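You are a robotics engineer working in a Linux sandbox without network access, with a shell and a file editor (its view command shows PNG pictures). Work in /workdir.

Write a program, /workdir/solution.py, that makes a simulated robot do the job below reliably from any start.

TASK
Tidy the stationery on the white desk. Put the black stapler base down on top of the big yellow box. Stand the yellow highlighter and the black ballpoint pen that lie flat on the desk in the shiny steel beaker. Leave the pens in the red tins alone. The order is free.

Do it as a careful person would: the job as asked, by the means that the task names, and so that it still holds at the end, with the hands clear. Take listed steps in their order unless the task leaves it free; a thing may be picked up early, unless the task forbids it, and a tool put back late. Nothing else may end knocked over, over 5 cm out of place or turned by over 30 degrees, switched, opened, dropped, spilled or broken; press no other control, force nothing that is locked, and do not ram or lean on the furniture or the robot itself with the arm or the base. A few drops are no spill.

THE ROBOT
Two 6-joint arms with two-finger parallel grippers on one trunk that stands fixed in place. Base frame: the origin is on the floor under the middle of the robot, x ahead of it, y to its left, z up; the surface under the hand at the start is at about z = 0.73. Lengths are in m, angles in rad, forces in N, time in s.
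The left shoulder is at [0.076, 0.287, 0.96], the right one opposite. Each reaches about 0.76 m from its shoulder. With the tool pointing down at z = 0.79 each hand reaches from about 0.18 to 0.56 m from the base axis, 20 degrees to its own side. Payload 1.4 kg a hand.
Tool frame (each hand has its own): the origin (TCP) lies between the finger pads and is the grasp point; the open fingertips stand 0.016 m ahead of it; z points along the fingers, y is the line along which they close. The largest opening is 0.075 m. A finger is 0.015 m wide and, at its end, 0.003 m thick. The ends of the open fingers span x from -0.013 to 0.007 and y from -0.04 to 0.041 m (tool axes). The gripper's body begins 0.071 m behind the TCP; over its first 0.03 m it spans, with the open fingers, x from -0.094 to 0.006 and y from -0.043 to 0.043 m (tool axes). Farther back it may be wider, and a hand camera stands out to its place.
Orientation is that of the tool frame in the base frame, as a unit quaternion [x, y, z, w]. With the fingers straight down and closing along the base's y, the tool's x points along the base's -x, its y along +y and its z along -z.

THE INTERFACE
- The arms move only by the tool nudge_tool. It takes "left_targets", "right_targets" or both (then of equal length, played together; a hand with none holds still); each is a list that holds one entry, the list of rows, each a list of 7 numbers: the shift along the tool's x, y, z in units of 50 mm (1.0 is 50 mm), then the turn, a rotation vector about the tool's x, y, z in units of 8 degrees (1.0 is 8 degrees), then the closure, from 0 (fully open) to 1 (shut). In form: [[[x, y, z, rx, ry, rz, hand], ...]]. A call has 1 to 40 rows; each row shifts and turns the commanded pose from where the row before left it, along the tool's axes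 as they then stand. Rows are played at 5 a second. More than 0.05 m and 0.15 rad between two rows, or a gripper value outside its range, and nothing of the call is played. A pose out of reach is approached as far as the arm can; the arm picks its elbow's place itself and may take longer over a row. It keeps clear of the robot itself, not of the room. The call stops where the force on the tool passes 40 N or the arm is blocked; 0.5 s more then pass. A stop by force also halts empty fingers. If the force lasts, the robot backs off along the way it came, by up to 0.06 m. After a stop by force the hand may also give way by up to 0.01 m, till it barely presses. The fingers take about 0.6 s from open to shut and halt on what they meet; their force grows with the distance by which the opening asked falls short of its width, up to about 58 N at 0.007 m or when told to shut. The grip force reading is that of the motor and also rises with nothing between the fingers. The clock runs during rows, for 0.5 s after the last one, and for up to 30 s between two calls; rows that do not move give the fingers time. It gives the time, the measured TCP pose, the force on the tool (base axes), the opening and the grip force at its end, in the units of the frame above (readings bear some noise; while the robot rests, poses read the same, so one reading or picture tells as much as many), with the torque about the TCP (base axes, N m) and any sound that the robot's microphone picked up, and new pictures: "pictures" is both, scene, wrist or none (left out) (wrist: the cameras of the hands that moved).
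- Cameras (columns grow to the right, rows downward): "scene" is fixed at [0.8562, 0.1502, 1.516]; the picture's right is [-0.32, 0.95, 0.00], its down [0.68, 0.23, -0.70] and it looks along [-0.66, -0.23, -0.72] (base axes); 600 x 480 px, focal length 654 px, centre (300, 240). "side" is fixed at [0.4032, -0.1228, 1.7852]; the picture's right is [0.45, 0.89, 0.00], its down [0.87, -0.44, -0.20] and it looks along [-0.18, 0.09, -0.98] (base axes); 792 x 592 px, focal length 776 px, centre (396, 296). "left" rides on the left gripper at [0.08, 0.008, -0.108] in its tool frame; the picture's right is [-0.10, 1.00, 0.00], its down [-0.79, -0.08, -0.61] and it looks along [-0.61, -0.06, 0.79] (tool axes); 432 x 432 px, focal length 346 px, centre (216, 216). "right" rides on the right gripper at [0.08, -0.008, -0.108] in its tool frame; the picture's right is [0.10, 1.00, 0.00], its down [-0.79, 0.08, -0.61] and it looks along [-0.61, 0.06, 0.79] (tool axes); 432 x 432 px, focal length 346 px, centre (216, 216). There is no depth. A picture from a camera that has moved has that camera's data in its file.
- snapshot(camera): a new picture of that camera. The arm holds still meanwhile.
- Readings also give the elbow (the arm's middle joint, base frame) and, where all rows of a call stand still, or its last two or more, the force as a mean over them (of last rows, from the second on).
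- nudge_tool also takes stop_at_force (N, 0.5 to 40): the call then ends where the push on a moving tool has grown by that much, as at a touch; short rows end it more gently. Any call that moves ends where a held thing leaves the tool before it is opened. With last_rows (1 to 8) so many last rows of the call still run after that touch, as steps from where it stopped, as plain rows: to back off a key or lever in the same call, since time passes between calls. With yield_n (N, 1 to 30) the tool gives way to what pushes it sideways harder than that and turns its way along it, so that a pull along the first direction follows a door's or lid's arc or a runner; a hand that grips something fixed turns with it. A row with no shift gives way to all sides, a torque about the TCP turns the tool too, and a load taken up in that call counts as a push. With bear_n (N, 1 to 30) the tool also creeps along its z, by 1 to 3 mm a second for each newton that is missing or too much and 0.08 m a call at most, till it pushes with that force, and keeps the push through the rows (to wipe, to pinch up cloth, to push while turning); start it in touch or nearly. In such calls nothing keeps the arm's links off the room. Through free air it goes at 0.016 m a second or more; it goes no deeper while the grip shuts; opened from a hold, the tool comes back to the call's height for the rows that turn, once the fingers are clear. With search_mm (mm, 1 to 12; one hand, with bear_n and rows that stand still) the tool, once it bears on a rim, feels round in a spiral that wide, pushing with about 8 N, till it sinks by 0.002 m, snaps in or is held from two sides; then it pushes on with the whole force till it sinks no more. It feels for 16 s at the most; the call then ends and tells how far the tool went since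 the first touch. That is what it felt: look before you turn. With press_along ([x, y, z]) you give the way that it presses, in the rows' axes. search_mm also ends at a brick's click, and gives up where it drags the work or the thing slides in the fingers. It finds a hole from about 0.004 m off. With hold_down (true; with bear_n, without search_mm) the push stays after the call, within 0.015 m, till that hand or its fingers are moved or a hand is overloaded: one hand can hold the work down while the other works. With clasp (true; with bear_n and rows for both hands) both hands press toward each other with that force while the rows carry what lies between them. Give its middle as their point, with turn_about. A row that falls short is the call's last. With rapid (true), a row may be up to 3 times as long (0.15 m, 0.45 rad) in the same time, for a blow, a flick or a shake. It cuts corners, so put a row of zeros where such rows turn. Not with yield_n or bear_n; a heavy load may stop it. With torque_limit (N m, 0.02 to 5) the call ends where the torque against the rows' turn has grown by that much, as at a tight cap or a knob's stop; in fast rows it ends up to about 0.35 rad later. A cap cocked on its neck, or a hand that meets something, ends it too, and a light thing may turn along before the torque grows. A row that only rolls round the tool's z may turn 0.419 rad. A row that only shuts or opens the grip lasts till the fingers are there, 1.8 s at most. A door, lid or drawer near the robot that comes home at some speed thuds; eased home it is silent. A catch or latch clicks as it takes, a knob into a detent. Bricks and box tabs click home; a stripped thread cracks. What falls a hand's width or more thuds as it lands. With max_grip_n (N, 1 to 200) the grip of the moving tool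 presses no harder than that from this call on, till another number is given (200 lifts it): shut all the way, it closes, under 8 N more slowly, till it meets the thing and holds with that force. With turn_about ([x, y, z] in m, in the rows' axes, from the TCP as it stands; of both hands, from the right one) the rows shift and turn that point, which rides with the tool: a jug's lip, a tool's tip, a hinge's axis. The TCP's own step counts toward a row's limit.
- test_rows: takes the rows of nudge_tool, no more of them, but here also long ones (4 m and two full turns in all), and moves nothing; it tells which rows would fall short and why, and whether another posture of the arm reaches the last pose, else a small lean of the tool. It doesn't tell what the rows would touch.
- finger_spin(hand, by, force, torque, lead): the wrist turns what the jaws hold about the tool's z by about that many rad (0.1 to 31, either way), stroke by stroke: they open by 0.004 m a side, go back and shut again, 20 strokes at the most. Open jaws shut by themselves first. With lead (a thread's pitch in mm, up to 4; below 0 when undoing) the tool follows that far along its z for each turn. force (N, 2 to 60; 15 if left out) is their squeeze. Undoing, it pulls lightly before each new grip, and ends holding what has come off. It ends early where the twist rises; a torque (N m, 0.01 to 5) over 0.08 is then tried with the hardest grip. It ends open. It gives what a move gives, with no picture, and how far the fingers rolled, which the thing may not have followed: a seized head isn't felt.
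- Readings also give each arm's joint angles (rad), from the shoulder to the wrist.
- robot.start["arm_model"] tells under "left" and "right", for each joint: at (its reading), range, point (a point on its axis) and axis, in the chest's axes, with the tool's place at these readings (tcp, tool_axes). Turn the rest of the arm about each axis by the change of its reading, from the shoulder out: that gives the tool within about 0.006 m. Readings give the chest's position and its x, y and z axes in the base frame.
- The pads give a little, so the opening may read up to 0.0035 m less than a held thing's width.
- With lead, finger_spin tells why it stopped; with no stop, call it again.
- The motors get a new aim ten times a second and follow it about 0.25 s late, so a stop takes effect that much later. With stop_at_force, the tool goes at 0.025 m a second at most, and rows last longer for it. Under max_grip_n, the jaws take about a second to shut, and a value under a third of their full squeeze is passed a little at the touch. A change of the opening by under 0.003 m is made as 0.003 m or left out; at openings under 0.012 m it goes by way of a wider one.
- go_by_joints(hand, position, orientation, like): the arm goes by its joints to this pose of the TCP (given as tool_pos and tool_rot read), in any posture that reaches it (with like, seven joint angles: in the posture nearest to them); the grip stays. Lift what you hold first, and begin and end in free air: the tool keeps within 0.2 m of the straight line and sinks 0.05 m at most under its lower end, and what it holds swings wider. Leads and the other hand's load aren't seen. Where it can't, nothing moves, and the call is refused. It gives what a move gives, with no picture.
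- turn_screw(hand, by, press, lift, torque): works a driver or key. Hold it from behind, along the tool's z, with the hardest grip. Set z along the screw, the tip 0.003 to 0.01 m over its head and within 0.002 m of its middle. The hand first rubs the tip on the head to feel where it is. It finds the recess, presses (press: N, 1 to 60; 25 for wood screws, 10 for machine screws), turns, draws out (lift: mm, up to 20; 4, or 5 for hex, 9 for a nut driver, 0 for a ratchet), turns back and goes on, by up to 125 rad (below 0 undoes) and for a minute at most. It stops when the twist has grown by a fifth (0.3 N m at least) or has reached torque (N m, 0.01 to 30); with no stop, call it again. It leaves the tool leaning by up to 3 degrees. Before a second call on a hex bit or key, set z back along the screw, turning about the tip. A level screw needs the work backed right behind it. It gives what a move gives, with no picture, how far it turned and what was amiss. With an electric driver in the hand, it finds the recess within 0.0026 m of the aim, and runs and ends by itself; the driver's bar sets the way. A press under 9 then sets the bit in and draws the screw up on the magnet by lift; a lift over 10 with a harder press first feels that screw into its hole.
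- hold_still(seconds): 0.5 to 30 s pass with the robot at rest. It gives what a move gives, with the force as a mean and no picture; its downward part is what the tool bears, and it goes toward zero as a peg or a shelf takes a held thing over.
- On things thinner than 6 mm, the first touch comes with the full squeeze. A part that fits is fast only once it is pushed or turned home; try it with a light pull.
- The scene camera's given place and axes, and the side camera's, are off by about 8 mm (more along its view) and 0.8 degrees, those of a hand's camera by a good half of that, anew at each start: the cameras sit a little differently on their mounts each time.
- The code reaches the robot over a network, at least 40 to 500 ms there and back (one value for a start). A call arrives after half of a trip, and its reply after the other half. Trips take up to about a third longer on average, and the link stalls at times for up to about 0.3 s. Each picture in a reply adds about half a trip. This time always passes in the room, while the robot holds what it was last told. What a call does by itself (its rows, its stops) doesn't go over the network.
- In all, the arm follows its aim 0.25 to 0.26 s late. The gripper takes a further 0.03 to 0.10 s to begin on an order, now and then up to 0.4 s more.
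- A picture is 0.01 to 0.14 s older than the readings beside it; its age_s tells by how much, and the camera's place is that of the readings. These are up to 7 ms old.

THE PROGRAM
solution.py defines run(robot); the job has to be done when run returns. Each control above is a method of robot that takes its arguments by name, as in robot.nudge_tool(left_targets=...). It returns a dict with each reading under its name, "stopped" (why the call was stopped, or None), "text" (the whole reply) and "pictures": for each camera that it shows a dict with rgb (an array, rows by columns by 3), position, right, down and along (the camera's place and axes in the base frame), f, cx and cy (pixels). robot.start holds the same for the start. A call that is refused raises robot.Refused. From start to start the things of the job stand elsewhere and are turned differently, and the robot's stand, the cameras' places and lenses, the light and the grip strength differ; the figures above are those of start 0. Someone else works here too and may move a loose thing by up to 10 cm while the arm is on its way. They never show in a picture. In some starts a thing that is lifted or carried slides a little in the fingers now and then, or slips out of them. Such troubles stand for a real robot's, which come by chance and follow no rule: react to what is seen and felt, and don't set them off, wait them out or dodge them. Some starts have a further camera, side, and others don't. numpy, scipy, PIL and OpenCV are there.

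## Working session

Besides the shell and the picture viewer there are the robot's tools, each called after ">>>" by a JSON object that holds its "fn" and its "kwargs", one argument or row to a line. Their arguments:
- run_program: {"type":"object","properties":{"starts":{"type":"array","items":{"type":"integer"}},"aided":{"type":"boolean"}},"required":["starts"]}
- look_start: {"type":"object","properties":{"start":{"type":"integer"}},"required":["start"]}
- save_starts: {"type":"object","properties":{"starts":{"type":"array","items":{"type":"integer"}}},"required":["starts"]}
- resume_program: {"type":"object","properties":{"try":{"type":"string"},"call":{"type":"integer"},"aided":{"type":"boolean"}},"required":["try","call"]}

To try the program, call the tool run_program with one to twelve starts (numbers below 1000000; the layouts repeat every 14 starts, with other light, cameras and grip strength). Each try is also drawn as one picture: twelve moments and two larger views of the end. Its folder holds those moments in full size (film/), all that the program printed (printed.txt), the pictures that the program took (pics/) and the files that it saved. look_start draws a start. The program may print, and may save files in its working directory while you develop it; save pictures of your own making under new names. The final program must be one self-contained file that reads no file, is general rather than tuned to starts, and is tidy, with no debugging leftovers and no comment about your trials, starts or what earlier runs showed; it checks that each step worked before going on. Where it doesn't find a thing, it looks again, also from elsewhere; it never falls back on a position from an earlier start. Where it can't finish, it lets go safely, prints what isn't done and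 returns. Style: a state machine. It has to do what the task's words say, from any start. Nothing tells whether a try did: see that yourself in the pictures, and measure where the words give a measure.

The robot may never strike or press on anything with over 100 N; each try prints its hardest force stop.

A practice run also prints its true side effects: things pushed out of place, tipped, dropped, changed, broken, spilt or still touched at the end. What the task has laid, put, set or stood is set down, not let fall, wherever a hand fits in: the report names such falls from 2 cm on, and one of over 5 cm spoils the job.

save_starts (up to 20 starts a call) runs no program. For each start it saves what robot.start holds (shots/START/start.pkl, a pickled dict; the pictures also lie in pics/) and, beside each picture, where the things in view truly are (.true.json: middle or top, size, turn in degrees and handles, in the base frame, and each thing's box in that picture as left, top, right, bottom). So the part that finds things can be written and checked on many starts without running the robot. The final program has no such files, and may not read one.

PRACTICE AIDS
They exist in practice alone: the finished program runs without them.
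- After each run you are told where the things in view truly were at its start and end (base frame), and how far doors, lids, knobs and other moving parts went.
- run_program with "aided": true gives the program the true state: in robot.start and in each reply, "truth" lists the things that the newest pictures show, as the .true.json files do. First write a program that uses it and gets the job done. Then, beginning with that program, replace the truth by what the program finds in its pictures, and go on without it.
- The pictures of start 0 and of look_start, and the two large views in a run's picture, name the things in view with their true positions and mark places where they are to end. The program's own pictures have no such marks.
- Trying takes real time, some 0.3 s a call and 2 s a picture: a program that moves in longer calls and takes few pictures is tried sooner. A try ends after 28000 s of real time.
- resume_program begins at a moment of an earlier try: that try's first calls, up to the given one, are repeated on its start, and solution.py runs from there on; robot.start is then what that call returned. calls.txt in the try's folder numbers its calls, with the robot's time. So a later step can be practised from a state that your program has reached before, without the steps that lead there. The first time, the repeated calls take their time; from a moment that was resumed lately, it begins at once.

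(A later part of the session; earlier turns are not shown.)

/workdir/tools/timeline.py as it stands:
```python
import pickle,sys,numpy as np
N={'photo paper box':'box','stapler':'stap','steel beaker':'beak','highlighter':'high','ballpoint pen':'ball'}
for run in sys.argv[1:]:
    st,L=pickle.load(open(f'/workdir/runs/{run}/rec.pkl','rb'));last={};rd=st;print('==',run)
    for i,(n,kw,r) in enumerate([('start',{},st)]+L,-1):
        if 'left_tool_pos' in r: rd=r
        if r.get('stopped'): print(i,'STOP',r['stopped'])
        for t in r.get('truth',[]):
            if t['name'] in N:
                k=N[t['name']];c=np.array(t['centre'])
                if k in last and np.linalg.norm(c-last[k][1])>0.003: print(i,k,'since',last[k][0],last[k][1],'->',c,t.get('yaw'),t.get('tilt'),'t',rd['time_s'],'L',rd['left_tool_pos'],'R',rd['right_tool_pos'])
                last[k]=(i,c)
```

```bash
cd /workdir && for s in 10 11 13; do echo "=== $s"; cat runs/009_start$s/dev.txt; done; python tools/timeline.py 009_start11 009_start2 | cut -c1-220
```

```text
=== 10
survey
inspect
  stock yellow box (array([0.355, 0.242, 0.755]), np.float64(2.0), np.float64(0.98))
  stock stapler (array([0.36 , 0.021, 0.758]), np.float64(1.79), np.float64(0.94))
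  stock beaker (array([ 0.374, -0.106,  0.785]), np.float64(1.56), np.float64(0.95))
  stock highlighter (array([ 0.471, -0.214,  0.738]), np.float64(2.0), np.float64(0.98))
  stock ballpoint pen (array([0.569, 0.262, 0.735]), np.float64(2.0), np.float64(0.98))
choose
  plan highlighter ('right', np.float64(3.1))
approach
descend
  movement highlighter [ 0.471 -0.214  0.738] 1.54 0.96
  movement highlighter [ 0.47  -0.213  0.738] 1.4 0.95
  movement highlighter [ 0.47  -0.213  0.738] 1.32 0.82
  at grasp [-1.4 -0.3 -3.5]
take
  closed 0.0154
carry
  held [(array([0.036, 0.   , 0.002]), np.float64(0.38), np.float64(0.72)), (array([0.065, 0.   , 0.007]), np.float64(0.35), np.float64(0.91))] [0.037 0.    0.004]
  movement beaker [ 0.375 -0.105  0.785] 0.85 0.96
  release cost 3.5 0.104
lower
  at release [-1.  -0.4  0.9]
  movement beaker [ 0.374 -0.104  0.785] 0.93 0.61
release
inspect
  stock yellow box (array([0.355, 0.242, 0.755]), np.float64(3.0), np.float64(0.97))
  stock stapler (array([0.36 , 0.021, 0.758]), np.float64(2.5), np.float64(0.92))
  stock beaker (array([ 0.375, -0.105,  0.785]), np.float64(2.07), np.float64(0.94))
  stock highlighter None
  standing highlighter 1.0 [ 0.372 -0.095  0.791]
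  stock ballpoint pen (array([0.569, 0.262, 0.735]), np.float64(2.0), np.float64(0.98))
choose
  plan ballpoint pen ('left', np.float64(2.7))
approach
descend
  movement ballpoint pen [0.569 0.26  0.735] 1.4 0.92
  movement ballpoint pen [0.571 0.26  0.735] 0.96 0.94
  movement ballpoint pen [0.571 0.26  0.735] 0.53 0.91
  at grasp [-0.1 -0.6 -0.5]
take
  closed 0.0076
carry
  held [(array([0.051, 0.   , 0.009]), np.float64(0.85), np.float64(0.91)), (array([0.053, 0.   , 0.008]), np.float64(0.86), np.float64(0.87))] [0.05 0.   0.01]
  movement beaker [ 0.374 -0.105  0.785] 1.11 0.93
  release cost 2.1 0.118
lower
  at release [-0.1  0.6 -1.6]
  movement beaker [ 0.375 -0.105  0.785] 1.15 0.54
release
inspect
  stock yellow box (array([0.355, 0.242, 0.755]), np.float64(2.0), np.float64(0.98))
  stock stapler (array([0.36 , 0.021, 0.758]), np.float64(1.85), np.float64(0.93))
  stock beaker (array([ 0.375, -0.107,  0.785]), np.float64(2.36), np.float64(0.88))
  stock highlighter None
  standing highlighter 1.0 [ 0.375 -0.096  0.791]
  stock ballpoint pen (array([0.204, 0.266, 0.735]), np.float64(2.0), np.float64(0.39))
  standing ballpoint pen 0.97 [ 0.396 -0.105  0.802]
choose
  plan stapler ('left', np.float64(0.1))
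approach
descend
  movement stapler [0.36  0.021 0.758] 1.54 0.92
  movement stapler [0.454 0.006 0.758] 1.93 0.7
aim_anew
  movement stapler [0.455 0.006 0.758] 1.99 0.95
approach
descend
  movement stapler [0.456 0.006 0.758] 1.25 0.87
  movement stapler [0.459 0.006 0.758] 1.19 0.77
  movement stapler [0.462 0.006 0.758] 0.99 0.78
  at grasp [ 1.5 -1.8  0.2]
take
  closed 0.0338
carry
  held [(array([0.003, 0.   , 0.002]), np.float64(1.12), np.float64(0.66)), (array([0.006, 0.   , 0.001]), np.float64(1.11), np.float64(0.73))] [0.001 0.    0.002]
  movement yellow box [0.355 0.241 0.755] 1.46 0.97
  release cost 0.0 0.03
lower
  at release [ 0.4  0.3 -1.8]
  movement yellow box [0.356 0.241 0.755] 1.4 0.97
release
inspect
  stock yellow box (array([0.355, 0.241, 0.755]), np.float64(2.99), np.float64(0.91))
  stock stapler (array([0.353, 0.235, 0.808]), np.float64(3.0), np.float64(0.84))
  stock beaker (array([ 0.373, -0.106,  0.785]), np.float64(1.89), np.float64(0.8))
  stock highlighter None
  standing highlighter 1.0 [ 0.376 -0.091  0.792]
  stock ballpoint pen (array([0.204, 0.267, 0.735]), np.float64(2.75), np.float64(0.33))
  standing ballpoint pen 1.0 [ 0.392 -0.101  0.802]
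choose
finish
=== 11
survey
inspect
  stock yellow box (array([0.315, 0.295, 0.755]), np.float64(2.0), np.float64(0.98))
  stock stapler (array([ 0.325, -0.017,  0.758]), np.float64(2.0), np.float64(0.98))
  stock beaker (array([ 0.442, -0.086,  0.785]), np.float64(1.81), np.float64(0.88))
  stock highlighter (array([ 0.381, -0.212,  0.738]), np.float64(1.82), np.float64(0.97))
  stock ballpoint pen (array([0.481, 0.227, 0.735]), np.float64(2.0), np.float64(0.98))
choose
  plan highlighter ('left', np.float64(3.1))
approach
descend
  movement highlighter [ 0.381 -0.214  0.738] 2.18 0.93
  movement highlighter [ 0.381 -0.214  0.738] 1.86 0.93
  movement highlighter [ 0.379 -0.215  0.738] 1.57 0.76
  at grasp [ 1.6 -2.2 -1. ]
take
  closed 0.0157
carry
  held [(array([0.03 , 0.   , 0.024]), np.float64(0.39), np.float64(0.89)), (array([0.027, 0.   , 0.024]), np.float64(0.43), np.float64(0.87))] [ 0.028 -0.     0.022]
  movement beaker [ 0.442 -0.085  0.785] 0.33 0.87
  release cost 1.3 0.112
lower
  at release [-0.8  0.8 -1.4]
  movement beaker [ 0.443 -0.084  0.785] 0.64 0.46
release
inspect
  stock yellow box (array([0.315, 0.294, 0.755]), np.float64(2.0), np.float64(0.98))
  stock stapler (array([ 0.326, -0.018,  0.758]), np.float64(2.33), np.float64(0.97))
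  stock beaker (array([ 0.443, -0.085,  0.785]), np.float64(3.0), np.float64(0.89))
  stock highlighter None
  standing highlighter 1.0 [ 0.445 -0.109  0.792]
  stock ballpoint pen (array([0.481, 0.227, 0.735]), np.float64(2.0), np.float64(0.98))
choose
  plan ballpoint pen ('left', np.float64(0.6))
approach
descend
  movement ballpoint pen [0.482 0.226 0.735] 1.68 0.96
  movement ballpoint pen [0.482 0.227 0.735] 1.42 0.97
  movement ballpoint pen [0.482 0.227 0.735] 1.33 0.95
  at grasp [ 0.7 -0.7 -1.2]
take
  closed 0.0075
carry
  held [(array([ 0.044, -0.   ,  0.025]), np.float64(0.24), np.float64(0.78)), (array([ 0.022, -0.   ,  0.029]), np.float64(0.29), np.float64(0.85))] [0.047 0.    0.019]
  movement beaker [ 0.441 -0.084  0.785] 0.22 0.82
  release cost 0.3 0.124
lower
  at release [ 1.1 -1.7  1.9]
  movement beaker [ 0.442 -0.086  0.785] 1.21 0.5
release
inspect
  stock yellow box (array([0.315, 0.295, 0.755]), np.float64(2.0), np.float64(0.98))
  stock stapler (array([ 0.326, -0.018,  0.758]), np.float64(2.32), np.float64(0.96))
  stock beaker (array([ 0.443, -0.085,  0.785]), np.float64(2.47), np.float64(0.89))
  stock highlighter None
  standing highlighter 0.84 [ 0.443 -0.105  0.792]
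  stock ballpoint pen (array([ 0.639, -0.083,  0.735]), np.float64(2.79), np.float64(0.72))
choose
  plan ballpoint pen ('right', np.float64(11.7))
approach
descend
  movement ballpoint pen [ 0.64  -0.082  0.735] 2.74 0.74
  movement ballpoint pen [ 0.64  -0.085  0.735] 2.53 0.67
  movement ballpoint pen [0.632 0.088 0.735] 3.0 0.61
  at grasp [ 0.5  3.4 10.6]
take
  closed 0.0
Trouble: the ballpoint pen is not in the hand.
recover
Trouble: the right hand was stopped: out of reach.
recover
inspect
  stock yellow box (array([0.315, 0.295, 0.755]), np.float64(2.0), np.float64(0.98))
  stock stapler (array([ 0.325, -0.017,  0.758]), np.float64(2.0), np.float64(0.98))
  stock beaker (array([ 0.442, -0.084,  0.785]), np.float64(1.76), np.float64(0.93))
  stock highlighter None
  standing highlighter 0.88 [ 0.447 -0.103  0.792]
  stock ballpoint pen (array([ 0.634, -0.083,  0.735]), np.float64(2.0), np.float64(0.74))
choose
  plan ballpoint pen ('right', np.float64(10.2))
approach
descend
  movement ballpoint pen [ 0.635 -0.082  0.735] 2.28 0.78
  movement ballpoint pen [ 0.635 -0.084  0.735] 2.01 0.77
  movement ballpoint pen [ 0.635 -0.083  0.735] 1.92 0.79
  at grasp [-1.2  1.9 10.1]
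take
  closed 0.0
Trouble: the ballpoint pen is not in the hand.
recover
inspect
  stock yellow box (array([0.315, 0.294, 0.755]), np.float64(2.0), np.float64(0.98))
  stock stapler (array([ 0.325, -0.017,  0.758]), np.float64(2.0), np.float64(0.98))
  stock beaker (array([ 0.442, -0.084,  0.785]), np.float64(1.79), np.float64(0.94))
  stock highlighter None
  standing highlighter 0.96 [ 0.451 -0.099  0.791]
  stock ballpoint pen (array([ 0.641, -0.082,  0.735]), np.float64(2.0), np.float64(0.77))
choose
  plan ballpoint pen ('right', np.float64(12.7))
approach
descend
  movement ballpoint pen [ 0.641 -0.08   0.735] 2.85 0.73
  movement ballpoint pen [ 0.64  -0.049  0.735] 2.44 0.7
aim_anew
  movement ballpoint pen [ 0.642 -0.08   0.735] 2.31 0.7
approach
descend
  movement ballpoint pen [ 0.641 -0.08   0.735] 2.85 0.71
  movement ballpoint pen [ 0.639 -0.033  0.735] 2.53 0.69
aim_anew
  movement ballpoint pen [ 0.641 -0.083  0.735] 2.22 0.72
approach
descend
  movement ballpoint pen [ 0.641 -0.081  0.735] 2.86 0.72
  movement ballpoint pen [ 0.64  -0.061  0.735] 2.36 0.73
aim_anew
  movement ballpoint pen [ 0.642 -0.081  0.735] 2.42 0.69
approach
descend
  movement ballpoint pen [ 0.641 -0.081  0.735] 2.85 0.75
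  movement ballpoint pen [ 0.641 -0.081  0.735] 2.14 0.74
  movement ballpoint pen [ 0.641 -0.08   0.735] 2.12 0.73
  at grasp [0.7 1.2 9.6]
take
  closed 0.0
Trouble: the ballpoint pen is not in the hand.
recover
inspect
  stock yellow box (array([0.315, 0.294, 0.755]), np.float64(2.0), np.float64(0.98))
  stock stapler (array([ 0.325, -0.017,  0.758]), np.float64(2.0), np.float64(0.98))
  stock beaker (array([ 0.442, -0.084,  0.785]), np.float64(1.79), np.float64(0.94))
  stock highlighter None
  standing highlighter 0.91 [ 0.447 -0.103  0.792]
  stock ballpoint pen (array([ 0.644, -0.081,  0.735]), np.float64(2.0), np.float64(0.75))
choose
  plan ballpoint pen ('right', np.float64(11.8))
approach
descend
  movement ballpoint pen [ 0.644 -0.079  0.735] 2.57 0.7
  movement ballpoint pen [ 0.643 -0.063  0.735] 2.31 0.71
aim_anew
  movement ballpoint pen [ 0.645 -0.08   0.735] 2.28 0.73
approach
descend
  movement ballpoint pen [ 0.644 -0.08   0.735] 2.5 0.74
  movement ballpoint pen [ 0.643 -0.065  0.735] 2.28 0.7
aim_anew
  movement ballpoint pen [ 0.644 -0.082  0.735] 2.24 0.73
approach
descend
  movement ballpoint pen [ 0.644 -0.08   0.735] 2.56 0.71
  movement ballpoint pen [ 0.644 -0.081  0.735] 2.14 0.74
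  movement ballpoint pen [ 0.647 -0.077  0.735] 2.01 0.69
  at grasp [ 2.9  1.4 11.1]
take
  closed 0.0
Trouble: the ballpoint pen is not in the hand.
recover
inspect
  stock yellow box (array([0.315, 0.294, 0.755]), np.float64(2.0), np.float64(0.98))
  stock stapler (array([ 0.325, -0.017,  0.758]), np.float64(2.0), np.float64(0.98))
  stock beaker (array([ 0.442, -0.084,  0.785]), np.float64(1.76), np.float64(0.93))
  stock highlighter None
  standing highlighter 1.0 [ 0.45  -0.099  0.792]
  stock ballpoint pen (array([ 0.652, -0.08 ,  0.735]), np.float64(2.0), np.float64(0.75))
choose
  plan ballpoint pen ('right', np.float64(13.2))
approach
descend
  movement ballpoint pen [ 0.652 -0.08   0.735] 2.75 0.7
  movement ballpoint pen [ 0.651 -0.062  0.735] 2.26 0.68
aim_anew
  movement ballpoint pen [ 0.651 -0.065  0.735] 2.31 0.66
approach
descend
  movement ballpoint pen [ 0.652 -0.076  0.735] 2.6 0.69
  movement ballpoint pen [0.636 0.091 0.735] 2.0 0.75
aim_anew
  movement ballpoint pen [0.636 0.09  0.735] 2.0 0.73
inspect
  stock yellow box (array([0.315, 0.295, 0.755]), np.float64(2.0), np.float64(0.98))
  stock stapler (array([ 0.325, -0.017,  0.758]), np.float64(2.0), np.float64(0.98))
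  stock beaker (array([ 0.442, -0.084,  0.785]), np.float64(1.88), np.float64(0.93))
  stock highlighter None
  standing highlighter 1.0 [ 0.45  -0.099  0.792]
  stock ballpoint pen (array([ 0.652, -0.08 ,  0.735]), np.float64(2.0), np.float64(0.75))
choose
  plan stapler ('left', np.float64(8.0))
approach
descend
  movement stapler [ 0.326 -0.019  0.758] 1.65 0.93
  movement stapler [ 0.325 -0.019  0.758] 1.47 0.95
  movement stapler [ 0.325 -0.018  0.758] 1.47 0.93
  at grasp [-0.3  0.7 -2.3]
take
  closed 0.0341
carry
  held [(array([-0.015,  0.   ,  0.014]), np.float64(0.83), np.float64(0.69)), (array([-0.015,  0.   ,  0.015]), np.float64(0.86), np.float64(0.7))] [-0.012  0.     0.002]
  movement yellow box [0.315 0.295 0.755] 1.33 0.96
  release cost 0.0 0.03
lower
  at release [1.  0.2 0.2]
  movement yellow box [0.315 0.294 0.755] 1.53 0.97
release
inspect
  stock yellow box (array([0.314, 0.295, 0.755]), np.float64(2.93), np.float64(0.81))
  stock stapler (array([0.316, 0.3  , 0.808]), np.float64(2.88), np.float64(0.85))
  stock beaker (array([ 0.442, -0.084,  0.785]), np.float64(2.6), np.float64(0.87))
  stock highlighter None
  standing highlighter 1.0 [ 0.45  -0.099  0.792]
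  stock ballpoint pen (array([ 0.652, -0.08 ,  0.735]), np.float64(2.0), np.float64(0.75))
choose
finish
Not done: the ballpoint pen is not seen in the beaker.
=== 13
survey
inspect
  stock yellow box (array([0.433, 0.306, 0.755]), np.float64(2.0), np.float64(0.98))
  stock stapler (array([0.354, 0.051, 0.758]), np.float64(2.0), np.float64(0.96))
  stock beaker (array([ 0.45 , -0.066,  0.785]), np.float64(1.76), np.float64(0.85))
  stock highlighter (array([ 0.389, -0.185,  0.738]), np.float64(1.6), np.float64(0.99))
  stock ballpoint pen (array([0.62 , 0.187, 0.735]), np.float64(2.0), np.float64(0.98))
choose
  plan highlighter ('right', np.float64(2.4))
approach
descend
  movement highlighter [ 0.389 -0.182  0.738] 2.61 0.91
  movement highlighter [ 0.389 -0.182  0.738] 2.31 0.93
  movement highlighter [ 0.388 -0.182  0.738] 1.53 0.91
  at grasp [ 1.   0.5 -1.9]
take
  closed 0.0154
carry
  held [(array([0.027, 0.   , 0.025]), np.float64(0.92), np.float64(0.59)), (array([0.027, 0.   , 0.025]), np.float64(0.9), np.float64(0.67))] [ 0.028 -0.     0.026]
  movement beaker [ 0.449 -0.066  0.785] 1.38 0.83
  release cost 1.3 0.112
lower
  at release [-0.5  0.  -0.5]
  movement beaker [ 0.452 -0.064  0.785] 1.33 0.78
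release
inspect
  stock yellow box (array([0.433, 0.306, 0.755]), np.float64(3.0), np.float64(0.91))
  stock stapler (array([0.354, 0.051, 0.758]), np.float64(2.58), np.float64(0.92))
  stock beaker (array([ 0.451, -0.066,  0.785]), np.float64(2.75), np.float64(0.94))
  stock highlighter None
  standing highlighter 1.0 [ 0.436 -0.069  0.79 ]
  stock ballpoint pen (array([0.621, 0.187, 0.735]), np.float64(2.53), np.float64(0.98))
choose
  plan ballpoint pen ('left', np.float64(2.1))
approach
descend
  movement ballpoint pen [0.621 0.186 0.735] 1.67 0.91
  movement ballpoint pen [0.62  0.186 0.735] 1.83 0.93
  movement ballpoint pen [0.619 0.186 0.735] 1.71 0.87
  at grasp [-1.1 -0.3 -2. ]
take
  closed 0.0075
carry
  held [(array([-0.038,  0.   ,  0.03 ]), np.float64(0.22), np.float64(0.82)), (array([-0.022,  0.   ,  0.045]), np.float64(0.71), np.float64(0.66))] [-0.044  0.     0.036]
  movement beaker [ 0.449 -0.067  0.785] 0.65 0.81
  release cost 1.0 0.118
lower
  at release [ 0.9 -0.4  0. ]
  movement beaker [ 0.45  -0.067  0.785] 1.36 0.74
release
inspect
  stock yellow box (array([0.433, 0.306, 0.755]), np.float64(2.0), np.float64(0.98))
  stock stapler (array([0.354, 0.051, 0.758]), np.float64(2.0), np.float64(0.96))
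  stock beaker (array([ 0.45 , -0.067,  0.785]), np.float64(2.72), np.float64(0.81))
  stock highlighter None
  standing highlighter 1.0 [ 0.447 -0.067  0.792]
  stock ballpoint pen (array([ 0.688, -0.07 ,  0.735]), np.float64(2.35), np.float64(0.59))
  standing ballpoint pen 1.0 [ 0.464 -0.061  0.804]
choose
  plan stapler ('left', np.float64(0.3))
approach
descend
  movement stapler [0.354 0.05  0.758] 1.44 0.96
  movement stapler [0.354 0.05  0.758] 1.33 0.9
  movement stapler [0.356 0.049 0.758] 1.12 0.66
  at grasp [-2.8  2.3 -1.5]
take
  closed 0.0341
carry
  held [(array([-0.   , -0.   , -0.002]), np.float64(0.81), np.float64(0.67)), (array([-0.   , -0.   , -0.003]), np.float64(0.81), np.float64(0.68))] [ 0.001 -0.     0.002]
  movement yellow box [0.433 0.306 0.755] 1.39 0.97
  release cost 0.0 0.03
lower
  at release [ 2.8 -0.4  4.5]
  movement yellow box [0.433 0.306 0.755] 1.49 0.97
release
inspect
  stock yellow box (array([0.433, 0.306, 0.755]), np.float64(2.97), np.float64(0.85))
  stock stapler (array([0.437, 0.305, 0.808]), np.float64(2.86), np.float64(0.88))
  stock beaker (array([ 0.449, -0.066,  0.785]), np.float64(2.38), np.float64(0.81))
  stock highlighter None
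  standing highlighter 1.0 [ 0.448 -0.071  0.792]
  stock ballpoint pen (array([ 0.688, -0.085,  0.735]), np.float64(2.33), np.float64(0.66))
  standing ballpoint pen 1.0 [ 0.459 -0.06   0.805]
choose
finish
== 009_start11
49 high since 48 [ 0.38  -0.21   0.739] -> [ 0.382 -0.214  0.742] -173.0 17 t 97.8 L [0.3393, -0.2245, 0.7573] R [0.2087, -0.4881, 0.9887]
51 high since 50 [ 0.381 -0.214  0.742] -> [ 0.378 -0.205  0.758] -173.0 14 t 101.3 L [0.3353, -0.2161, 0.7749] R [0.2088, -0.4882, 0.9887]
52 high since 51 [ 0.378 -0.205  0.758] -> [ 0.437 -0.086  0.911] -103.0 73 t 109.2 L [0.4381, -0.0891, 0.9583] R [0.2088, -0.4882, 0.9885]
56 high since 55 [ 0.437 -0.086  0.911] -> [ 0.44  -0.086  0.918] -107.0 75 t 113.6 L [0.44, -0.0869, 0.9644] R [0.2089, -0.4883, 0.9885]
57 high since 56 [ 0.44  -0.086  0.918] -> [ 0.439 -0.084  0.886] -107.0 75 t 115.7 L [0.4385, -0.0862, 0.9325] R [0.2089, -0.4883, 0.9885]
58 high since 57 [ 0.439 -0.084  0.886] -> [ 0.442 -0.085  0.838] -111.0 75 t 118.5 L [0.4407, -0.0871, 0.8835] R [0.2089, -0.4884, 0.9885]
59 high since 58 [ 0.442 -0.085  0.838] -> [ 0.439 -0.084  0.811] -106.0 75 t 120.4 L [0.4393, -0.0861, 0.8567] R [0.2089, -0.4884, 0.9885]
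63 high since 62 [ 0.439 -0.084  0.811] -> [ 0.444 -0.094  0.792] -107.0 74 t 124.2 L [0.4389, -0.0856, 0.8556] R [0.209, -0.4884, 0.9886]
86 ball since 85 [0.483 0.227 0.735] -> [0.478 0.229 0.762] -98.0 1 t 163.5 L [0.4708, 0.1787, 0.777] R [0.2092, -0.4887, 0.9886]
87 ball since 86 [0.478 0.229 0.762] -> [ 0.46  -0.085  0.941] -158.0 89 t 170.8 L [0.4593, -0.0703, 0.9972] R [0.2093, -0.4887, 0.9886]
91 ball since 90 [ 0.459 -0.085  0.941] -> [ 0.456 -0.084  0.934] -150.0 89 t 175.1 L [0.4557, -0.0701, 0.9901] R [0.2093, -0.4887, 0.9886]
92 ball since 91 [ 0.456 -0.084  0.934] -> [ 0.455 -0.085  0.902] -141.0 89 t 177.2 L [0.4543, -0.0705, 0.9578] R [0.2092, -0.4888, 0.9887]
93 high since 92 [ 0.446 -0.094  0.792] -> [ 0.441 -0.1    0.792] -113.0 80 t 180.2 L [0.4545, -0.0713, 0.8864] R [0.2092, -0.4888, 0.9887]
93 ball since 92 [ 0.455 -0.085  0.902] -> [ 0.453 -0.085  0.83 ] -101.0 89 t 180.2 L [0.4545, -0.0713, 0.8864] R [0.2092, -0.4888, 0.9887]
94 ball since 93 [ 0.453 -0.085  0.83 ] -> [ 0.457 -0.087  0.818] -177.0 90 t 181.8 L [0.4565, -0.0727, 0.8739] R [0.2092, -0.4888, 0.9887]
98 high since 97 [ 0.44  -0.102  0.792] -> [ 0.444 -0.094  0.792] 21.0 90 t 185.6 L [0.4564, -0.0727, 0.8735] R [0.2092, -0.4888, 0.9887]
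98 ball since 97 [ 0.457 -0.087  0.818] -> [ 0.459 -0.067  0.803] 91.0 104 t 185.6 L [0.4564, -0.0727, 0.8735] R [0.2092, -0.4888, 0.9887]
294 stap since 293 [ 0.325 -0.016  0.747] -> [ 0.322 -0.012  0.769] -124.0 3 t 480.5 L [0.3243, -0.0081, 0.7874] R [0.2096, -0.4926, 0.9952]
295 stap since 294 [ 0.322 -0.012  0.769] -> [0.316 0.298 0.823] -27.0 2 t 486.8 L [0.3046, 0.302, 0.8391] R [0.2094, -0.4926, 0.9952]
300 stap since 299 [0.316 0.299 0.825] -> [0.317 0.301 0.811] -25.0 7 t 493.0 L [0.3047, 0.3049, 0.8259] R [0.2093, -0.4925, 0.9951]
304 stap since 303 [0.317 0.301 0.811] -> [0.318 0.301 0.796] -24.0 0 t 497.2 L [0.3055, 0.3046, 0.8256] R [0.2091, -0.4927, 0.9952]
== 009_start2
51 high since 50 [ 0.383 -0.227  0.739] -> [ 0.376 -0.227  0.768] -58.0 1 t 79.2 L [0.2081, 0.489, 0.9892] R [0.3946, -0.2586, 0.7819]
52 high since 51 [ 0.376 -0.227  0.768] -> [ 0.51  -0.122  0.929] -51.0 81 t 86.6 L [0.2081, 0.489, 0.9892] R [0.5018, -0.1145, 0.9674]
56 high since 55 [ 0.51  -0.122  0.929] -> [ 0.511 -0.123  0.916] -50.0 81 t 89.8 L [0.2081, 0.489, 0.9892] R [0.5029, -0.1146, 0.9546]
57 high since 56 [ 0.511 -0.123  0.916] -> [ 0.51  -0.123  0.884] -48.0 82 t 91.4 L [0.2081, 0.4891, 0.9892] R [0.5021, -0.1151, 0.9226]
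58 high since 57 [ 0.51  -0.123  0.884] -> [ 0.513 -0.121  0.83 ] -50.0 82 t 93.9 L [0.2081, 0.4891, 0.9892] R [0.504, -0.1124, 0.87]
59 high since 58 [ 0.513 -0.121  0.83 ] -> [ 0.511 -0.123  0.809] -48.0 82 t 95.3 L [0.2081, 0.4891, 0.9892] R [0.5021, -0.114, 0.8494]
63 high since 62 [ 0.511 -0.123  0.809] -> [ 0.512 -0.117  0.792] -50.0 84 t 97.6 L [0.2081, 0.4891, 0.9892] R [0.5011, -0.1152, 0.8489]
65 high since 64 [ 0.512 -0.117  0.792] -> [ 0.509 -0.112  0.792] 42.0 90 t 101.5 L [0.2082, 0.4892, 0.9892] R [0.4987, -0.1175, 0.9481]
86 ball since 85 [0.58  0.141 0.735] -> [0.573 0.141 0.757] -95.0 4 t 130.9 L [0.5756, 0.1788, 0.7688] R [0.2136, -0.4997, 0.9941]
87 ball since 86 [0.573 0.141 0.757] -> [ 0.505 -0.119  0.946] 129.0 71 t 140.2 L [0.5109, -0.1234, 0.9917] R [0.2134, -0.4996, 0.9941]
88 ball since 87 [ 0.505 -0.119  0.946] -> [ 0.502 -0.132  0.941] 103.0 75 t 141.8 L [0.5024, -0.1358, 0.986] R [0.2134, -0.4996, 0.9941]
92 ball since 91 [ 0.502 -0.132  0.941] -> [ 0.497 -0.132  0.922] 103.0 75 t 145.1 L [0.4974, -0.1357, 0.9669] R [0.2133, -0.4996, 0.9941]
93 high since 92 [ 0.509 -0.112  0.791] -> [ 0.515 -0.118  0.792] -43.0 82 t 146.8 L [0.5033, -0.1416, 0.9621] R [0.2133, -0.4996, 0.9941]
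93 ball since 92 [ 0.497 -0.132  0.922] -> [ 0.505 -0.141  0.918] 89.0 79 t 146.8 L [0.5033, -0.1416, 0.9621] R [0.2133, -0.4996, 0.9941]
94 high since 93 [ 0.515 -0.118  0.792] -> [ 0.523 -0.123  0.793] -37.0 72 t 149.2 L [0.5137, -0.1497, 0.9471] R [0.2132, -0.4996, 0.9941]
94 beak since 93 [ 0.508 -0.117  0.785] -> [ 0.511 -0.118  0.787] 60.0 4 t 149.2 L [0.5137, -0.1497, 0.9471] R [0.2132, -0.4996, 0.9941]
94 ball since 93 [ 0.505 -0.141  0.918] -> [ 0.518 -0.151  0.904] 60.0 83 t 149.2 L [0.5137, -0.1497, 0.9471] R [0.2132, -0.4996, 0.9941]
95 high since 94 [ 0.523 -0.123  0.793] -> [ 0.502 -0.118  0.792] -64.0 88 t 151.3 L [0.4973, -0.1342, 0.8619] R [0.2132, -0.4996, 0.9941]
95 beak since 94 [ 0.511 -0.118  0.787] -> [ 0.493 -0.109  0.785] 55.0 0 t 151.3 L [0.4973, -0.1342, 0.8619] R [0.2132, -0.4996, 0.9941]
95 ball since 94 [ 0.518 -0.151  0.904] -> [ 0.489 -0.126  0.818] 121.0 66 t 151.3 L [0.4973, -0.1342, 0.8619] R [0.2132, -0.4996, 0.9941]
99 ball since 98 [ 0.489 -0.126  0.818] -> [ 0.488 -0.126  0.801] 116.0 69 t 154.4 L [0.4976, -0.1347, 0.8625] R [0.2131, -0.4996, 0.9941]
122 stap since 121 [0.522 0.042 0.746] -> [0.51  0.048 0.756] -86.0 4 t 185.2 L [0.5104, 0.0434, 0.7769] R [0.2129, -0.4992, 0.994]
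123 stap since 122 [0.51  0.048 0.756] -> [0.453 0.266 0.817] -33.0 2 t 189.7 L [0.4549, 0.2668, 0.8342] R [0.2129, -0.4992, 0.994]
127 stap since 126 [0.453 0.266 0.817] -> [0.462 0.268 0.813] -32.0 3 t 192.5 L [0.4629, 0.2689, 0.8307] R [0.2128, -0.4992, 0.9941]
128 stap since 127 [0.462 0.268 0.813] -> [0.464 0.268 0.8  ] -32.0 4 t 194.0 L [0.4644, 0.2686, 0.8172] R [0.2128, -0.4992, 0.9941]
132 stap since 131 [0.464 0.268 0.8  ] -> [0.464 0.267 0.796] -32.0 0 t 196.2 L [0.4645, 0.2686, 0.8173] R [0.2128, -0.4992, 0.9941]
```

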